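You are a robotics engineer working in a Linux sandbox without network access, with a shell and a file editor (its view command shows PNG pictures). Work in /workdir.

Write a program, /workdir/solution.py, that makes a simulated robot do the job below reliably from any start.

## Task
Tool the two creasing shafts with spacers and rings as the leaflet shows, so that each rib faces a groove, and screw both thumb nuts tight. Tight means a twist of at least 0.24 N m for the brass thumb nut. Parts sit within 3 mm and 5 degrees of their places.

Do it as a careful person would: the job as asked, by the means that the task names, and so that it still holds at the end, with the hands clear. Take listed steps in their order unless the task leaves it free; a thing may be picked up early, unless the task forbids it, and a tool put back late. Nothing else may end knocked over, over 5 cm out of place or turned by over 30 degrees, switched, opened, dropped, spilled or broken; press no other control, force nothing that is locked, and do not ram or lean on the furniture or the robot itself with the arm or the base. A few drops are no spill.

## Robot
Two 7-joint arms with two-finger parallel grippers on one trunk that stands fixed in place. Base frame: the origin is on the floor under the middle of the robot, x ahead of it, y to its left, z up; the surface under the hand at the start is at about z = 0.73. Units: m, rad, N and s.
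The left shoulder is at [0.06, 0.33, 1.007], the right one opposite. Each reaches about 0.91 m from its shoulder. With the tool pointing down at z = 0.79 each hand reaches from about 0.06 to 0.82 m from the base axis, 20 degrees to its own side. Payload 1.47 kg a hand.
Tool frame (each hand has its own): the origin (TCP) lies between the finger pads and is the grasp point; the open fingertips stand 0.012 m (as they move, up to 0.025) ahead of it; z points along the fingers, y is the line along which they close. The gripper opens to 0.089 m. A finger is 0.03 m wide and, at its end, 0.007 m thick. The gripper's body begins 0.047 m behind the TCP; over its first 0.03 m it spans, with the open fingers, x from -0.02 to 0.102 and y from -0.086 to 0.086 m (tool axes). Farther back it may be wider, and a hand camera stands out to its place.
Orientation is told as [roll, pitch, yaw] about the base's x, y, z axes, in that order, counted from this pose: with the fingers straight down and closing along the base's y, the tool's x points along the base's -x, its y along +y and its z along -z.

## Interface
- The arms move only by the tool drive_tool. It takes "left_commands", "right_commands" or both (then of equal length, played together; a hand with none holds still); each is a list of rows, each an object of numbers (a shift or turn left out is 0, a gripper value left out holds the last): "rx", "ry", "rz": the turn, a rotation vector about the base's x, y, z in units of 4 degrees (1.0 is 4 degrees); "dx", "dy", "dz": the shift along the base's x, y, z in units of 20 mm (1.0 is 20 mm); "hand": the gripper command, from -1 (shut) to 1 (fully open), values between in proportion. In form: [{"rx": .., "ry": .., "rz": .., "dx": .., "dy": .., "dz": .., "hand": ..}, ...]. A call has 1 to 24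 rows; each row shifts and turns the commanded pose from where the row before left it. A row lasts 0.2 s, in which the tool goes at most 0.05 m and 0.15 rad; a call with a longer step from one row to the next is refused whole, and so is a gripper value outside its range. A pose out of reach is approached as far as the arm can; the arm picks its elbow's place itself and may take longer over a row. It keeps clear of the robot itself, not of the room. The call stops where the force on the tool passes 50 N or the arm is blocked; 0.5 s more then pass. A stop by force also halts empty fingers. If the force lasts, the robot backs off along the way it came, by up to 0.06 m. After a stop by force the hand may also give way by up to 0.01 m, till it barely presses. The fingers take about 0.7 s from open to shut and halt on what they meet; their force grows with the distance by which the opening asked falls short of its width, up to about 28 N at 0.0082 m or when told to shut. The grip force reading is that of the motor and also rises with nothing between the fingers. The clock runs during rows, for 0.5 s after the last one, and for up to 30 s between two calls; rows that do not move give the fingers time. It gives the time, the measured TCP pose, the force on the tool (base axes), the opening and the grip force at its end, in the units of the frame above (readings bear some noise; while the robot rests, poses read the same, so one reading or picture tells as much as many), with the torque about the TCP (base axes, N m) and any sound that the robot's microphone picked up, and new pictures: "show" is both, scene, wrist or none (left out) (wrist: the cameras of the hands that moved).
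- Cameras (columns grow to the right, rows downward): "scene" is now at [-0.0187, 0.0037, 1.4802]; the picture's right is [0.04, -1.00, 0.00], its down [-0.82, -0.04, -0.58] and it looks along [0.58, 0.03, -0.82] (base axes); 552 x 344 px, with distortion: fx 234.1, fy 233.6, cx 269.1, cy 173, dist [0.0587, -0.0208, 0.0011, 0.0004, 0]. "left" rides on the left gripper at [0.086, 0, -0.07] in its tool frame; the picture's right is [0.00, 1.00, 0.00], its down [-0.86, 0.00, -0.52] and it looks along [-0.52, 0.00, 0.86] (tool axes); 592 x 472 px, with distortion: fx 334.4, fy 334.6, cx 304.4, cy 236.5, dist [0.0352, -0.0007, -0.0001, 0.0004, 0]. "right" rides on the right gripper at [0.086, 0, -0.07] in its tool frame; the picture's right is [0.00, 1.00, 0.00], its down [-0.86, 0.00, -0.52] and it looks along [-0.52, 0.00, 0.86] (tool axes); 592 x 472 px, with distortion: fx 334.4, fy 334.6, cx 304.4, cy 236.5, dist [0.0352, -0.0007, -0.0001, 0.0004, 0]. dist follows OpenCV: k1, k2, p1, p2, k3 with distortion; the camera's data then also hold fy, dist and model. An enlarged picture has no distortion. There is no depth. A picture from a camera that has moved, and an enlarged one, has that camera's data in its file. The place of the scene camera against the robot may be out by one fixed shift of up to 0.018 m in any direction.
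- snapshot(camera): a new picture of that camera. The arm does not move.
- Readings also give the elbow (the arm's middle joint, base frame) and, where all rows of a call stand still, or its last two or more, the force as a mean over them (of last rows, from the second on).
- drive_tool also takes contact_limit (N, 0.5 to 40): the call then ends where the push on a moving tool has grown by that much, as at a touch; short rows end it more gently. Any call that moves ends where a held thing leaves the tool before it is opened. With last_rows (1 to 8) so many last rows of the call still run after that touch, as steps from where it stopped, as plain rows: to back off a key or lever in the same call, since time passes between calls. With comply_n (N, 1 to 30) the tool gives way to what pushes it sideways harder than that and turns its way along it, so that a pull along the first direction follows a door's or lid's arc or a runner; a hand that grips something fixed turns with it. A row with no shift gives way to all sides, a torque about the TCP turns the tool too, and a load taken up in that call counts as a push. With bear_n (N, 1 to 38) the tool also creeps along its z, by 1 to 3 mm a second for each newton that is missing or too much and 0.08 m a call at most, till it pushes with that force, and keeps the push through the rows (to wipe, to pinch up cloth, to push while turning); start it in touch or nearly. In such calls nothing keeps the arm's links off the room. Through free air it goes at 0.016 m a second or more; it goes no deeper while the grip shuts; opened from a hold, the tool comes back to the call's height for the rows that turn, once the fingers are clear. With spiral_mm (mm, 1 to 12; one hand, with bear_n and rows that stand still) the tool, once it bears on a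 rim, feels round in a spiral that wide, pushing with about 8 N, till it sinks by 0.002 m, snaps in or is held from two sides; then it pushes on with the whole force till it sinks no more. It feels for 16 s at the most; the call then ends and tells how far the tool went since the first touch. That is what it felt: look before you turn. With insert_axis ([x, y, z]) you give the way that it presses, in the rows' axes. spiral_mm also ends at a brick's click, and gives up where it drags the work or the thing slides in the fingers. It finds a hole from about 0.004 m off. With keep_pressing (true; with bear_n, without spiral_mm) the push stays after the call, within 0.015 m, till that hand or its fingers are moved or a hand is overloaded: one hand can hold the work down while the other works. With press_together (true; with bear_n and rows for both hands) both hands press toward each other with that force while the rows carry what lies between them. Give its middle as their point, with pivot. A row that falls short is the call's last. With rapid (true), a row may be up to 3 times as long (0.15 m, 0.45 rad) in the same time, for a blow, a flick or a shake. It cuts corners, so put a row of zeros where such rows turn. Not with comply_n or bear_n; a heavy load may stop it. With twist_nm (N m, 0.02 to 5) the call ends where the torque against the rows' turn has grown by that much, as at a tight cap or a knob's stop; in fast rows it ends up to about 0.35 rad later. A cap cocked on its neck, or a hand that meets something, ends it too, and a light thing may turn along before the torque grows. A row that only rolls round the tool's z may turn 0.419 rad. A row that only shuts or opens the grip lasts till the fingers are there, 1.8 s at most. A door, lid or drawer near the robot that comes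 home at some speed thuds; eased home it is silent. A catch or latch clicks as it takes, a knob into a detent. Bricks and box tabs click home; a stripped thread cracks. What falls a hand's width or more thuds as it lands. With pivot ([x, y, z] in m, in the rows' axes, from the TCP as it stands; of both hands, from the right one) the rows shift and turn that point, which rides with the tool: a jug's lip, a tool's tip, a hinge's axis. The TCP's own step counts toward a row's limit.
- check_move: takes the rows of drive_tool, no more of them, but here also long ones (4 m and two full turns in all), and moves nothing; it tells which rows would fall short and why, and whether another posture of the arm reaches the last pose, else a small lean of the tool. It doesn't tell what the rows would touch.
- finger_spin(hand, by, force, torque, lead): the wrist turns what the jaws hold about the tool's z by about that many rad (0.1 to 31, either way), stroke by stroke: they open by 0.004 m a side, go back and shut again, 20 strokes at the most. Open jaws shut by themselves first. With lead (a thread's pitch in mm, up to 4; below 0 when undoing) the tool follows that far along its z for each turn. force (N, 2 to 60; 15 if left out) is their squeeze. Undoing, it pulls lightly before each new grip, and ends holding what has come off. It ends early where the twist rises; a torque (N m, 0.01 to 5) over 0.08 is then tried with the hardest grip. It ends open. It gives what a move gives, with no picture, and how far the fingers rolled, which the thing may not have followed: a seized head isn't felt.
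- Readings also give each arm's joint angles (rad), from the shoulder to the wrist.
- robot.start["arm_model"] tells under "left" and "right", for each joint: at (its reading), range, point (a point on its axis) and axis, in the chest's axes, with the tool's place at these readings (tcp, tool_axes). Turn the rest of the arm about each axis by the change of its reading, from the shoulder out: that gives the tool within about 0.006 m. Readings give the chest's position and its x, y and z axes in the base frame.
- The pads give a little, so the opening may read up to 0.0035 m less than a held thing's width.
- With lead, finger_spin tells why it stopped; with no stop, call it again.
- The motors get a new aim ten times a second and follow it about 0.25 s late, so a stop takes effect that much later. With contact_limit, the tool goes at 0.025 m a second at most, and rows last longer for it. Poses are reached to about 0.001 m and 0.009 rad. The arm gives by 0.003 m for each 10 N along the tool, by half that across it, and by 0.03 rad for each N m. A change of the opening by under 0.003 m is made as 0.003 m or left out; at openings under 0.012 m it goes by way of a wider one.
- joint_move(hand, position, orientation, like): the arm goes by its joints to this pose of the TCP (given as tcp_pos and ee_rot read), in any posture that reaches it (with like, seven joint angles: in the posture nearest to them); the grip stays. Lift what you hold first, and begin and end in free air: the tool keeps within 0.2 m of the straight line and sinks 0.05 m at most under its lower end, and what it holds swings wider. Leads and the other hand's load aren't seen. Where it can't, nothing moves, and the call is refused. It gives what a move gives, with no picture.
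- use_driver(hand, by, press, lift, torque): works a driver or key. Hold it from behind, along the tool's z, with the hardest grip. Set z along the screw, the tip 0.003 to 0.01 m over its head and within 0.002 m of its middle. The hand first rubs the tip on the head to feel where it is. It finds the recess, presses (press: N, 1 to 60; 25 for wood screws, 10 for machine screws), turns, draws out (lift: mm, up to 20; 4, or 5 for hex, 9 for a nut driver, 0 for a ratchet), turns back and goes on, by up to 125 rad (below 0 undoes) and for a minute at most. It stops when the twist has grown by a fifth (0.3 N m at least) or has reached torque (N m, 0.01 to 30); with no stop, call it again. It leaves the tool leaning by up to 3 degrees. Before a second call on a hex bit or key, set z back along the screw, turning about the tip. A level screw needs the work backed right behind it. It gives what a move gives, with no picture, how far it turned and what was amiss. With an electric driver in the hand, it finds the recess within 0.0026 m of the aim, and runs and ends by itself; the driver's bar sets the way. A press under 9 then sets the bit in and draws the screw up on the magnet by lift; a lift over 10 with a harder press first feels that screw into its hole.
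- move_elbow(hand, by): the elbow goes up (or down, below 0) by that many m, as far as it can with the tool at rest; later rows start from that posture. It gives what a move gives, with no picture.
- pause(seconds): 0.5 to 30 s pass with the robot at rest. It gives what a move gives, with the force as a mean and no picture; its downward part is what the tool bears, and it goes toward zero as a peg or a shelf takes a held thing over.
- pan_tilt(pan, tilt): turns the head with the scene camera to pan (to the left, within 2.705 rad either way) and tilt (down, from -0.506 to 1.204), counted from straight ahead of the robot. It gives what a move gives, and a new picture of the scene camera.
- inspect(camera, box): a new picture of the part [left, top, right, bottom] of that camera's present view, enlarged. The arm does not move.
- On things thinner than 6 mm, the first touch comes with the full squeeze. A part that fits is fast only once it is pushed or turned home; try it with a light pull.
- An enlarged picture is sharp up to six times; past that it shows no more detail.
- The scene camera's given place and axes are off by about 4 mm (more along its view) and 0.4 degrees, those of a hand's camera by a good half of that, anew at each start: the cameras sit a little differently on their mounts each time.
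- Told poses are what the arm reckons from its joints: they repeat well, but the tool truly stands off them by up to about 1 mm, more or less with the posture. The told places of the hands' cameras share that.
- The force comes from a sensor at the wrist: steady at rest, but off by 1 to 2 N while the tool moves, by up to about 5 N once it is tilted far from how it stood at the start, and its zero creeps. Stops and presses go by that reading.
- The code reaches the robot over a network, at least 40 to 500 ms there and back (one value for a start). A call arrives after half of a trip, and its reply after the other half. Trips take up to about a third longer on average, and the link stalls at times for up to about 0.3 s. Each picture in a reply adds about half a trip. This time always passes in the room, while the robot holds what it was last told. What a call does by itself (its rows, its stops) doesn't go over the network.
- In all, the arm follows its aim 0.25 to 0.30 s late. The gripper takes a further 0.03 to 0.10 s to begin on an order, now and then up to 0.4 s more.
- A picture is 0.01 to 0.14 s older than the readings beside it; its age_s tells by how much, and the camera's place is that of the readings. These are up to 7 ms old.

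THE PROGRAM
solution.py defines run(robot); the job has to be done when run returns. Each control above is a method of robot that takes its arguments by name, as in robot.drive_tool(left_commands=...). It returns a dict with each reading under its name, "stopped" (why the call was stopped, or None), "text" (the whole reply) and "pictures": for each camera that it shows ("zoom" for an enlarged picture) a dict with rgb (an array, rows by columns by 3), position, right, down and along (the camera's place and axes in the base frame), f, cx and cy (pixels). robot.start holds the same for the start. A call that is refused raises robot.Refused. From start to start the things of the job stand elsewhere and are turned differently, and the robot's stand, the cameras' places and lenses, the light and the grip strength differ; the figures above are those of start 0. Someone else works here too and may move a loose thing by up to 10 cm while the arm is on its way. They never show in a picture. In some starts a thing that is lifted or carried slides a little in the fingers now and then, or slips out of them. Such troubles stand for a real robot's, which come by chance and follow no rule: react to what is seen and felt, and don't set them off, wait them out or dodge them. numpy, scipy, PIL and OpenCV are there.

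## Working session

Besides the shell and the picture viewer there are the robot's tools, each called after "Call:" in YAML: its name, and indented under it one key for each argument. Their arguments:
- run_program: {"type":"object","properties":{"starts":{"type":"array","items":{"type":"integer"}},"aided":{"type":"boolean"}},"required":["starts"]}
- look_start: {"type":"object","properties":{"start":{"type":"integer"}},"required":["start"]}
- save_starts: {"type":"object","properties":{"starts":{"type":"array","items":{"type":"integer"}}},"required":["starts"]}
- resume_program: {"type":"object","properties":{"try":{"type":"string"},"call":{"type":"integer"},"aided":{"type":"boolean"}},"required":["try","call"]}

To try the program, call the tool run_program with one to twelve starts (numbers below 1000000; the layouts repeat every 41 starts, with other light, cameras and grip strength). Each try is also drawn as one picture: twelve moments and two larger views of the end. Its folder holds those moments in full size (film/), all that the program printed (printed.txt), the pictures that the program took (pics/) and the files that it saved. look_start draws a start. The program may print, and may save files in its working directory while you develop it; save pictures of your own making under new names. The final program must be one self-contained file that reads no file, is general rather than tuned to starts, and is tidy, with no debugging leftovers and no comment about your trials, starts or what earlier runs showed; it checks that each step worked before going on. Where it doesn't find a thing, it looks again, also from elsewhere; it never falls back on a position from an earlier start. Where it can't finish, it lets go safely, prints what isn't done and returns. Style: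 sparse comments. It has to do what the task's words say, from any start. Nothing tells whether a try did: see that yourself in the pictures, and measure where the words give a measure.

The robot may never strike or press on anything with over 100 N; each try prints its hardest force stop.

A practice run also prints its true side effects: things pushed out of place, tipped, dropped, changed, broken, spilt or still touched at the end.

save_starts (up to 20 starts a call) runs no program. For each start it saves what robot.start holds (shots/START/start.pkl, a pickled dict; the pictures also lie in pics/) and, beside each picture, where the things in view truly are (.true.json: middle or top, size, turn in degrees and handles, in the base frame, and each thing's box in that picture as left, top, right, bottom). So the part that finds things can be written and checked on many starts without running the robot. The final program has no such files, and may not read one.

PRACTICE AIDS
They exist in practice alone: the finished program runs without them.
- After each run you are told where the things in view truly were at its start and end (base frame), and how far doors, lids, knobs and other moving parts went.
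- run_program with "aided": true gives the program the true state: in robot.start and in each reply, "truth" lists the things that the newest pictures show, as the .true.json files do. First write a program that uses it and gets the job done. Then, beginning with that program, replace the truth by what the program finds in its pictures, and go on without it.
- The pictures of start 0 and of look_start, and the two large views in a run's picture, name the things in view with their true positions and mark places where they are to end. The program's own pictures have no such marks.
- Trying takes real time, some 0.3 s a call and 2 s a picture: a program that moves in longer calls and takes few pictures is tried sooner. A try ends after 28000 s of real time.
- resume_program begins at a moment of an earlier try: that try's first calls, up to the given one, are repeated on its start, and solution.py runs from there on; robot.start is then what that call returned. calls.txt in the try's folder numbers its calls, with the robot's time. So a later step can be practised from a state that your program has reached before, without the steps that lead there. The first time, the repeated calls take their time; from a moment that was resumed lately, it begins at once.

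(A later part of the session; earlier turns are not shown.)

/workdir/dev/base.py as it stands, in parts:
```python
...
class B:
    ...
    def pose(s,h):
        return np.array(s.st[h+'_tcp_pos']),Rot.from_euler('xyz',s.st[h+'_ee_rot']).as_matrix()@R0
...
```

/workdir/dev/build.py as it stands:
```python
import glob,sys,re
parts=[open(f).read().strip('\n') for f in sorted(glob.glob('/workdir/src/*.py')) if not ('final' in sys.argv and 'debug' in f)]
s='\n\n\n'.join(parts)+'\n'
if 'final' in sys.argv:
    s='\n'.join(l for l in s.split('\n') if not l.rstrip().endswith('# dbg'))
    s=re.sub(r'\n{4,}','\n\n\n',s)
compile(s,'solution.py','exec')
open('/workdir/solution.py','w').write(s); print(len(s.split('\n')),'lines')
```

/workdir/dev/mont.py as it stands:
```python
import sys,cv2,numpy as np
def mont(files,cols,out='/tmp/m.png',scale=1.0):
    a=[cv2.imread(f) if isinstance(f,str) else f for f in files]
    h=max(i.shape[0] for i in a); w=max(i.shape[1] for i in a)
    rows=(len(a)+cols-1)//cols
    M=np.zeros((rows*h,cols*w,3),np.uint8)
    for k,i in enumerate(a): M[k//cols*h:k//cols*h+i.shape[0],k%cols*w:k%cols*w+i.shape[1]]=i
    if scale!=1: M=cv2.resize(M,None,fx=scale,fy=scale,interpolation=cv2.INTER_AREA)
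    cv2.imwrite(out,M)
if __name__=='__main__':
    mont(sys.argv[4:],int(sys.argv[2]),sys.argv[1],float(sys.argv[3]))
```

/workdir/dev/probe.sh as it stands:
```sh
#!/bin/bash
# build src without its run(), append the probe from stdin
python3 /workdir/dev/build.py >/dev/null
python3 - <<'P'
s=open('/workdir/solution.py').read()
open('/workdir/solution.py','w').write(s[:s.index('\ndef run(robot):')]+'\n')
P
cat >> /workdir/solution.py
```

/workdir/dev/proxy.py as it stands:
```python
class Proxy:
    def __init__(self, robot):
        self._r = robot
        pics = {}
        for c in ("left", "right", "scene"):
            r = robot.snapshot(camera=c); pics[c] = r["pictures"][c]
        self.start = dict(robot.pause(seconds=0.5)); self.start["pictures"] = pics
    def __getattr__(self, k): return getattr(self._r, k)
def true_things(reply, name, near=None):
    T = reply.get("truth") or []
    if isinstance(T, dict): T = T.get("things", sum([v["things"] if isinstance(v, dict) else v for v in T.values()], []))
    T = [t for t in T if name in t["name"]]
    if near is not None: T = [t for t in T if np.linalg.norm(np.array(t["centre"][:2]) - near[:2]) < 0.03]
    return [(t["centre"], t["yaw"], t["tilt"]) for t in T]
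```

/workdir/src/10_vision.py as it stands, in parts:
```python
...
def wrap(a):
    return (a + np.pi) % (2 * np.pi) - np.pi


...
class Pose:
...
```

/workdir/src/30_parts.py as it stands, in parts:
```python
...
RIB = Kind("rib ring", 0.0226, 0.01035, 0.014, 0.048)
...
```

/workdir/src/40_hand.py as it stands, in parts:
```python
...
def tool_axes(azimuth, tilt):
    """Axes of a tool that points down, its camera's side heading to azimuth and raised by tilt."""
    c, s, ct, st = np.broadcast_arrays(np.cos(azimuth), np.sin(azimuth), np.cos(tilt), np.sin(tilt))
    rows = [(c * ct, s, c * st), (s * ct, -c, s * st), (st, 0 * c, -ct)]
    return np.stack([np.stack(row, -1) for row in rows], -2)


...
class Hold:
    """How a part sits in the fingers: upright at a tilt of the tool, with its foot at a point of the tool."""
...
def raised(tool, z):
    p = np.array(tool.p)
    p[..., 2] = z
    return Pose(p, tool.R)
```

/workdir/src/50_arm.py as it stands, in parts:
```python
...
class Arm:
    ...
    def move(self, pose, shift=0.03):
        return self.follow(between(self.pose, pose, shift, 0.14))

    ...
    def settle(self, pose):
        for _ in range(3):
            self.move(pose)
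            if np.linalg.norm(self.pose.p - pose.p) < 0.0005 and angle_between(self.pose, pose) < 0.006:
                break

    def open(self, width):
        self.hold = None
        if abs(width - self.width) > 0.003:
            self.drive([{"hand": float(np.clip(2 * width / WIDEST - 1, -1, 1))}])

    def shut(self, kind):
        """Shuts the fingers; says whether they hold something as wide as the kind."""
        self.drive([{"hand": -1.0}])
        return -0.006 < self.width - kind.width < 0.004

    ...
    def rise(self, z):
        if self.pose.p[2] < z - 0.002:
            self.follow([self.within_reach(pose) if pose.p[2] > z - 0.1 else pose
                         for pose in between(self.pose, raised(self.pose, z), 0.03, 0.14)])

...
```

Call:
run_program:
  starts: [0,17]
  aided: true

```text
start 0: the program crashed; ended at 307 s after 204 calls; force stops 0; side effects: none; picture: runs/017_start0/film.png
truly, at the start (base frame, m): creasing shaft stand middle [0.51, 0.112, 0.813], turned 10.0 degrees; red spacer middle [0.452, 0.298, 0.742], turned 160.0 degrees; rib ring middle [0.324, 0.355, 0.743], turned 140.0 degrees; green spacer middle [0.612, 0.327, 0.751], turned 60.0 degrees; rib ring middle [0.544, 0.224, 0.743], turned -100.0 degrees; blue spacer middle [0.391, 0.237, 0.746], turned -149.0 degrees; rib ring middle [0.411, 0.411, 0.743], turned -166.0 degrees; red spacer middle [0.624, 0.39, 0.742], turned -114.0 degrees; red spacer middle [0.633, -0.109, 0.742], turned 96.0 degrees; groove ring middle [0.578, -0.25, 0.743], turned 103.0 degrees; green spacer middle [0.353, -0.278, 0.751], turned 27.0 degrees; groove ring middle [0.357, -0.141, 0.743], turned -96.0 degrees; blue spacer middle [0.519, -0.313, 0.746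], turned 14.0 degrees; groove ring middle [0.679, -0.208, 0.743], turned 29.0 degrees; red spacer middle [0.499, -0.006, 0.742], turned -89.0 degrees; brass thumb nut middle [0.515, 0.311, 0.744], turned 162.0 degrees
truly, at the end (base frame, m): creasing shaft stand middle [0.51, 0.112, 0.813], turned 10.0 degrees; red spacer middle [0.452, 0.298, 0.742], turned 160.0 degrees; rib ring middle [0.449, 0.101, 0.791], turned 9.0 degrees; green spacer middle [0.612, 0.327, 0.751], turned 60.0 degrees; rib ring middle [0.449, 0.101, 0.777], turned 4.0 degrees; blue spacer middle [0.391, 0.237, 0.746], turned -149.0 degrees; rib ring middle [0.449, 0.101, 0.763], turned 11.0 degrees; red spacer middle [0.624, 0.39, 0.742], turned -114.0 degrees; red spacer middle [0.633, -0.109, 0.742], turned 96.0 degrees; groove ring middle [0.571, 0.123, 0.777], turned 10.0 degrees; green spacer middle [0.353, -0.278, 0.751], turned 27.0 degrees; groove ring middle [0.571, 0.122, 0.763], turned 10.0 degrees; blue spacer middle [0.519, -0.313, 0.746], turned 14.0 degrees; groove ring middle [0.681, -0.208, 0.743], turned 23.0 degrees; red spacer middle [0.499, -0.006, 0.742], turned -89.0 degrees; brass thumb nut middle [0.515, 0.311, 0.744], turned 162.0 degrees
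5.0, 0) tool 69.4 w 0.0602 0.0 [ 0.2  0.1 -0.3]
groove ring
    before ([0.578, -0.25, 0.743], 103.0, 0) tool 90.0 w 0.064 0.01 [ 0.1 -0.2 -0.2]
    shut   ([0.577, -0.25, 0.743], 103.0, 0) tool 90.0 w 0.0467 0.0 [ 0.8 -0.2 -0.4]
    lifted ([0.576, -0.25, 0.939], 103.0, 0) tool 90.0 w 0.0467 0.0 [ 0.1 -0.3 -1.6]
    spin 12.0
    deep   ([0.571, 0.122, 0.833], 11.0, 0) tool -2.2 w 0.0467 0.01 [-0.1  0.  -1.6]
    open   ([0.571, 0.123, 0.777], 10.0, 0) tool -2.4 w 0.0602 0.01 [ 0.  -0.2 -0.2]
    after  ([0.571, 0.123, 0.777], 10.0, 0) tool -2.4 w 0.0602 0.0 [ 0.2 -0.3  0.4]
rib ring
    before ([0.324, 0.355, 0.743], 140.0, 0) tool -0.0 w 0.064 0.01 [0.1 0.4 0.2]
    shut   ([0.324, 0.353, 0.743], 140.0, 0) tool -0.0 w 0.0477 0.02 [0.  0.7 0.2]
    lifted ([0.324, 0.353, 0.94], 140.0, 0) tool -0.0 w 0.0477 0.01 [ 0.3  0.6 -1.4]
    spin 5.8
    deep   ([0.449, 0.101, 0.831], 9.0, 0) tool -131.1 w 0.0477 0.0 [ 0.1  0.4 -1.3]
    open   ([0.449, 0.101, 0.791], 9.0, 0) tool -131.1 w 0.0602 0.01 [0.1 0.4 0.1]
    after  ([0.449, 0.101, 0.791], 9.0, 0) tool -131.1 w 0.0602 0.0 [ 0.   0.2 -0.4]
groove ring
    before ([0.679, -0.208, 0.743], 29.0, 0) tool 90.4 w 0.064 0.01 [-0.1 -0.3  0. ]
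    shut   ([0.678, -0.207, 0.743], 22.0, 0) tool 90.3 w 0.0445 0.01 [ 0.  -0.3  0. ]
Traceback (most recent call last):
  File "solution.py", line 1399, in run
    move = job.fetch(kind, shaft)
  File "solution.py", line 1248, in fetch
    arm.rise(self.carry)
    ~~~~~~~~^^^^^^^^^^^^
  File "solution.py", line 1023, in rise
    self.follow([self.within_reach(pose) if pose.p[2] > z - 0.1 else pose
    ~~~~~~~~~~~^^^^^^^^^^^^^^^^^^^^^^^^^^^^^^^^^^^^^^^^^^^^^^^^^^^^^^^^^^
  File "solution.py", line 988, in follow
    return self.drive(rows, **options)
           ~~~~~~~~~~^^^^^^^^^^^^^^^^^
  File "solution.py", line 978, in drive
    self.read(self.robot.drive_tool(**{f"{self.name}_commands": rows[first:first + 24]}, **options))
    ~~~~~~~~~^^^^^^^^^^^^^^^^^^^^^^^^^^^^^^^^^^^^^^^^^^^^^^^^^^^^^^^^^^^^^^^^^^^^^^^^^^^^^^^^^^^^^^^
  File "solution.py", line 973, in read
    raise Lost
<run_path>.Lost

start 17: the program crashed; ended at 78 s after 42 calls; force stops 0; side effects: none; picture: runs/017_start17/film.png
truly, at the start (base frame, m): creasing shaft stand middle [0.424, -0.113, 0.813], turned 0.0 degrees; red spacer middle [0.248, -0.065, 0.742], turned 0.0 degrees; rib ring middle [0.245, -0.003, 0.743], turned 12.0 degrees; green spacer middle [0.316, 0.212, 0.748], turned -58.0 degrees; rib ring middle [0.315, -0.01, 0.743], turned 76.0 degrees; blue spacer middle [0.465, -0.009, 0.746], turned 18.0 degrees; rib ring middle [0.246, 0.157, 0.743], turned -166.0 degrees; red spacer middle [0.538, 0.08, 0.742], turned 31.0 degrees; red spacer middle [0.494, -0.237, 0.742], turned 127.0 degrees; groove ring middle [0.286, -0.214, 0.743], turned 131.0 degrees; green spacer middle [0.52, -0.424, 0.751], turned 55.0 degrees; blue spacer middle [0.403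, -0.56, 0.746], turned -31.0 degrees; groove ring middle [0.479, -0.359, 0.743], turned -93.0 degrees; red spacer middle [0.215, -0.139, 0.742], turned -97.0 degrees; brass thumb nut middle [0.421, 0.11, 0.744], turned 44.0 degrees; creaser leaflet middle [0.661, -0.205, 0.869], turned -91.0 degrees
truly, at the end (base frame, m): creasing shaft stand middle [0.424, -0.113, 0.813], turned 0.0 degrees; red spacer middle [0.248, -0.065, 0.742], turned 0.0 degrees; rib ring middle [0.245, -0.003, 0.743], turned 12.0 degrees; green spacer middle [0.316, 0.212, 0.748], turned -58.0 degrees; rib ring middle [0.316, -0.01, 0.743], turned 73.0 degrees; blue spacer middle [0.465, -0.009, 0.746], turned 18.0 degrees; rib ring middle [0.246, 0.157, 0.743], turned -166.0 degrees; red spacer middle [0.538, 0.08, 0.742], turned 31.0 degrees; red spacer middle [0.494, -0.237, 0.742], turned 127.0 degrees; groove ring middle [0.286, -0.214, 0.743], turned 131.0 degrees; groove ring middle [0.264, -0.485, 0.743], turned -140.0 degrees; blue spacer middle [0.403, -0.56, 0.746], turned -31.0 degrees; groove ring middle [0.479, -0.359, 0.743], turned -93.0 degrees; red spacer middle [0.215, -0.139, 0.742], turned -97.0 degrees; brass thumb nut middle [0.421, 0.11, 0.744], turned 44.0 degrees; brass thumb nut middle [0.237, -0.581, 0.744], turned 57.0 degrees
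stand -0.42475681108457025
rib ring
    before ([0.315, -0.01, 0.743], 76.0, 0) tool 139.9 w 0.064 0.0 [0.4 0.1 0.2]
    shut   ([0.316, -0.01, 0.743], 72.0, 0) tool 139.9 w 0.0444 0.0 [ 0.1 -0.3 -0.1]
Traceback (most recent call last):
  File "solution.py", line 1399, in run
    move = job.fetch(kind, shaft)
  File "solution.py", line 1248, in fetch
    arm.rise(self.carry)
    ~~~~~~~~^^^^^^^^^^^^
  File "solution.py", line 1023, in rise
    self.follow([self.within_reach(pose) if pose.p[2] > z - 0.1 else pose
    ~~~~~~~~~~~^^^^^^^^^^^^^^^^^^^^^^^^^^^^^^^^^^^^^^^^^^^^^^^^^^^^^^^^^^
  File "solution.py", line 988, in follow
    return self.drive(rows, **options)
           ~~~~~~~~~~^^^^^^^^^^^^^^^^^
  File "solution.py", line 978, in drive
    self.read(self.robot.drive_tool(**{f"{self.name}_commands": rows[first:first + 24]}, **options))
    ~~~~~~~~~^^^^^^^^^^^^^^^^^^^^^^^^^^^^^^^^^^^^^^^^^^^^^^^^^^^^^^^^^^^^^^^^^^^^^^^^^^^^^^^^^^^^^^^
  File "solution.py", line 973, in read
    raise Lost
<run_path>.Lost
```

```bash
cd /workdir; head -32 runs/017_start0/printed.txt; tail -3 runs/017_start0/log.txt | cut -c1-400; tail -3 runs/017_start17/log.txt | cut -c1-400; tail -6 runs/017_start17/calls.txt; grep -E "held|LOST|stop" runs/012_start20/log.txt runs/012_start20/printed.txt 2>/dev/null | cut -c1-260 | tail -14
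```

```text
stand 9.455826705292688
rib ring
    before ([0.411, 0.411, 0.743], -166.0, 0) tool 9.9 w 0.064 0.0 [0.  0.  0.1]
    shut   ([0.411, 0.411, 0.743], -166.0, 0) tool 9.9 w 0.0477 0.0 [ 0.1 -0.1  0.1]
    lifted ([0.411, 0.411, 0.942], -166.0, 0) tool 9.9 w 0.0477 -0.01 [-0.4  0.1 -1.3]
    spin 5.0
    deep   ([0.449, 0.102, 0.833], 9.0, 0) tool -175.5 w 0.0477 0.01 [ 0.1  0.1 -1.3]
    open   ([0.449, 0.101, 0.763], 10.0, 0) tool -175.5 w 0.0605 0.01 [0.1 0.1 0.1]
    after  ([0.449, 0.101, 0.763], 10.0, 0) tool -175.5 w 0.0605 0.0 [0.1 0.1 0. ]
groove ring
    before ([0.357, -0.141, 0.743], -96.0, 0) tool 179.7 w 0.0643 0.01 [0.  0.2 0.1]
    shut   ([0.357, -0.141, 0.743], -96.0, 0) tool 179.6 w 0.0477 0.01 [ 0.  -0.1  0.1]
    lifted ([0.358, -0.14, 0.941], -96.0, 0) tool 179.7 w 0.0477 -0.01 [ 0.   0.2 -1.6]
    spin 39.1
    deep   ([0.572, 0.122, 0.833], 10.0, 0) tool -74.9 w 0.0477 0.0 [ 0.1  0.1 -1.1]
    open   ([0.571, 0.122, 0.763], 11.0, 0) tool -74.9 w 0.0602 0.0 [0.  0.  0.1]
    after  ([0.571, 0.122, 0.763], 11.0, 0) tool -74.9 w 0.0602 0.01 [ 0.2 -0.1 -0.2]
rib ring
    before ([0.544, 0.224, 0.743], -100.0, 0) tool -40.1 w 0.064 -0.01 [0.2 0.2 0. ]
    shut   ([0.544, 0.224, 0.743], -100.0, 0) tool -40.1 w 0.0464 -0.01 [-0.4  0.2  0.5]
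    lifted ([0.543, 0.225, 0.941], -100.0, 0) tool -40.1 w 0.0464 -0.01 [ 0.   0.1 -1.6]
    spin 29.8
    deep   ([0.449, 0.101, 0.832], 2.0, 1) tool 69.4 w 0.0445 0.0 [ 0.6  0.1 -1.5]
    open   ([0.449, 0.101, 0.777], 5.0, 0) tool 69.4 w 0.0602 0.0 [ 0.1 -0.1 -0.1]
    after  ([0.449, 0.101, 0.777], 5.0, 0) tool 69.4 w 0.0602 0.0 [ 0.2  0.1 -0.3]
groove ring
    before ([0.578, -0.25, 0.743], 103.0, 0) tool 90.0 w 0.064 0.01 [ 0.1 -0.2 -0.2]
    shut   ([0.577, -0.25, 0.743], 103.0, 0) tool 90.0 w 0.0467 0.0 [ 0.8 -0.2 -0.4]
    lifted ([0.576, -0.25, 0.939], 103.0, 0) tool 90.0 w 0.0467 0.0 [ 0.1 -0.3 -1.6]
    spin 12.0
    deep   ([0.571, 0.122, 0.833], 11.0, 0) tool -2.2 w 0.0467 0.01 [-0.1  0.  -1.6]
    open   ([0.571, 0.123, 0.777], 10.0, 0) tool -2.4 w 0.0602 0.01 [ 0.  -0.2 -0.2]
  close [ 0.  -0.2 -1.2] 0.99 0.01 -0.1
  held 0.0445 [-1.4  0.  25.8] [-0.7  1.1 24.6]
  stop right [ 0.6788 -0.2106  0.9592] [ 0.3 -0.5 -0.4] [0.08 0.05 0.01] 0.007 ['heard: thud', 'stopped in row 7 (right hand): the held thing left the tool; the commanded pose is now the measured one']
  close [-0.3  0.4  2.1] 1.0 0.01 -0.7
  held 0.0444 [-0.   0.  24.9] [-0.3 -0.5 25.4]
  stop right [ 0.3151 -0.01    0.8895] [ 0.  -0.3  0. ] [0.02 0.01 0.01] 0.0 ['stopped in row 5 (right hand): the held thing left the tool; the commanded pose is now the measured one']
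37 72.6 s drive_tool
38 75.0 s drive_tool
39 75.0 s snapshot
40 76.8 s drive_tool
41 76.8 s snapshot
42 78.4 s drive_tool
runs/012_start20/printed.txt:  stop left [0.5426 0.0016 0.7592] [-0.1  0.3  0.3] [-0.03  0.    0.  ] 0.0 ['stopped in row 13 (left hand): the force on the tool changed by as much as was asked; the commanded pose now l']
runs/012_start20/printed.txt:  held 0.0348 [-2.8  0.  27.9] [-2.7  0.5 27.8]
runs/012_start20/printed.txt:  held 0.034 [-2.8  0.  27.9] [-2.5  0.5 27.5]
runs/012_start20/printed.txt:  held 0.0444 [-2.8  0.  26.5] [-3.7 -0.6 27. ]
runs/012_start20/printed.txt:  held 0.0479 [-0.   0.  24.9] [-0.   0.1 24.6]
runs/012_start20/printed.txt:  held 0.0343 [-0.   0.  40.3] [-0.1 -0.1 40.8]
runs/012_start20/printed.txt:  held 0.0337 [-10.4   0.   42.4] [-10.6   0.5  41. ]
runs/012_start20/printed.txt:  stop left [ 0.5517 -0.2327  0.9439] [-0.2  0.1 -0.6] [-0.03 -0.02  0.02] 0.0 ['heard: thud', 'stopped in row 7 (left hand): the held thing left the tool; the commanded pose is now the measured one']
runs/012_start20/printed.txt:LOST
runs/012_start20/printed.txt:  held 0.0325 [-4.5  0.  41.8] [-5.  -0.2 41.9]
runs/012_start20/printed.txt:  stop right [ 0.5513 -0.2352  0.9365] [-0.4 -0.1 -0.2] [ 0.02 -0.06  0.  ] 0.0 ['stopped in row 6 (right hand): the held thing left the tool; the commanded pose is now the measured one']
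runs/012_start20/printed.txt:LOST
```

```bash
cd /workdir
(cat dev/proxy.py; cat <<'E'
def run(robot):
    robot = Proxy(robot)
    arm = Arm(robot, "right")
    base = arm.pose
    z = base.p[2]
    for k in range(16):
        r = robot.snapshot(camera="right")
        c, yaw, tilt = min(true_things(r, "rib ring"), key=lambda t: np.hypot(t[0][0] - arm.pose.p[0], t[0][1] - arm.pose.p[1]))
        if tilt > 3: print("tilted", tilt); break
        want = np.radians(yaw) - np.radians(0 if k % 2 == 0 else 22.5)
        az = base.yaw + wrap(8 * (want - base.yaw)) / 8
        tool = Pose([c[0], c[1], z], tool_axes(az, 0))
        arm.move(raised(tool, max(arm.pose.p[2], z))); arm.move(raised(tool, z + 0.002)); arm.settle(tool)
        arm.shut(RIB); arm.hold = Hold(RIB, 0); w = arm.width
        try:
            arm.rise(0.958); arm.move(Pose(arm.pose.p + [0.03, 0, 0], arm.pose.R)); w2 = arm.width
            arm.move(raised(tool, z + 0.01)); arm.move(tool, 0.005)
            print(k, "corner" if k % 2 == 0 else "flat", w, w2, arm.width, "ok", flush=True)
        except Lost:
            print(k, "corner" if k % 2 == 0 else "flat", w, "LOST at", arm.pose.p[2], flush=True)
        arm.open(RIB.opening)
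        arm.rise(z + 0.06)
E
) | dev/probe.sh
```

```text
(no output)
```

Call:
resume_program:
  try: "runs/017_start17"
  call: 38
  aided: true

```text
start 17: the program ran to its end; ended at 285 s after 194 calls; force stops 0; side effects: none; picture: runs/018_start17/film.png
truly, at the start (base frame, m): creasing shaft stand middle [0.424, -0.113, 0.813], turned 0.0 degrees; red spacer middle [0.248, -0.065, 0.742], turned 0.0 degrees; rib ring middle [0.245, -0.003, 0.743], turned 12.0 degrees; green spacer middle [0.316, 0.212, 0.748], turned -58.0 degrees; rib ring middle [0.315, -0.01, 0.743], turned 76.0 degrees; blue spacer middle [0.465, -0.009, 0.746], turned 18.0 degrees; rib ring middle [0.246, 0.157, 0.743], turned -166.0 degrees; red spacer middle [0.538, 0.08, 0.742], turned 31.0 degrees; red spacer middle [0.494, -0.237, 0.742], turned 127.0 degrees; groove ring middle [0.286, -0.214, 0.743], turned 131.0 degrees; green spacer middle [0.52, -0.424, 0.751], turned 55.0 degrees; blue spacer middle [0.403, -0.56, 0.746], turned -31.0 degrees; groove ring middle [0.479, -0.359, 0.743], turned -93.0 degrees; red spacer middle [0.215, -0.139, 0.742], turned -97.0 degrees; brass thumb nut middle [0.421, 0.11, 0.744], turned 44.0 degrees; creaser leaflet middle [0.661, -0.205, 0.869], turned -91.0 degrees
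truly, at the end (base frame, m): creasing shaft stand middle [0.424, -0.113, 0.813], turned 0.0 degrees; red spacer middle [0.248, -0.065, 0.742], turned 0.0 degrees; rib ring middle [0.245, -0.003, 0.743], turned 12.0 degrees; green spacer middle [0.316, 0.212, 0.748], turned -58.0 degrees; rib ring middle [0.331, -0.011, 0.743], turned 75.0 degrees; rib ring middle [0.246, 0.157, 0.743], turned -166.0 degrees; red spacer middle [0.538, 0.08, 0.742], turned 31.0 degrees; red spacer middle [0.494, -0.237, 0.742], turned 127.0 degrees; groove ring middle [0.286, -0.214, 0.743], turned 131.0 degrees; groove ring middle [0.264, -0.485, 0.743], turned -140.0 degrees; blue spacer middle [0.403, -0.56, 0.746], turned -31.0 degrees; groove ring middle [0.479, -0.359, 0.743], turned -93.0 degrees; red spacer middle [0.215, -0.139, 0.742], turned -97.0 degrees; brass thumb nut middle [0.421, 0.11, 0.744], turned 44.0 degrees; brass thumb nut middle [0.237, -0.581, 0.744], turned 57.0 degrees; creaser board middle [0.485, -0.202, 0.733], turned -91.0 degrees
0 corner 0.0479 LOST at 0.8974
1 flat 0.0444 0.0444 0.0444 ok
2 corner 0.0479 0.0479 0.0479 ok
3 flat 0.0444 0.0444 0.0444 ok
4 corner 0.0479 0.0479 0.0479 ok
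5 flat 0.0444 0.0444 0.0444 ok
6 corner 0.0479 LOST at 0.8105
7 flat 0.0444 0.0444 0.0444 ok
8 corner 0.0479 0.0479 0.0479 ok
9 flat 0.0444 0.0444 0.0444 ok
10 corner 0.0479 LOST at 0.8978
11 flat 0.0444 0.0444 0.0444 ok
12 corner 0.0479 LOST at 0.7745
13 flat 0.0444 0.0444 0.0444 ok
14 corner 0.0479 0.0479 0.0479 ok
15 flat 0.0444 LOST at 0.8619
```

```bash
cd /workdir
python3 dev/mont.py pics/a.png 3 1 runs/016_start0/pics/529_zoom.png runs/012_start20/pics/224_zoom.png runs/012_start20/pics/238_zoom.png; ls runs/016_start0/pics | head -8; ls runs/016_start0/film
```

```text
435_left.json
435_left.png
436_right.json
436_right.png
437_scene.json
437_scene.png
439_left.json
439_left.png
00_632s.png
01_632s.png
02_634s.png
03_634s.png
04_668s.png
05_668s.png
06_704s.png
07_704s.png
08_741s.png
09_741s.png
10_777s.png
11_777s.png
```

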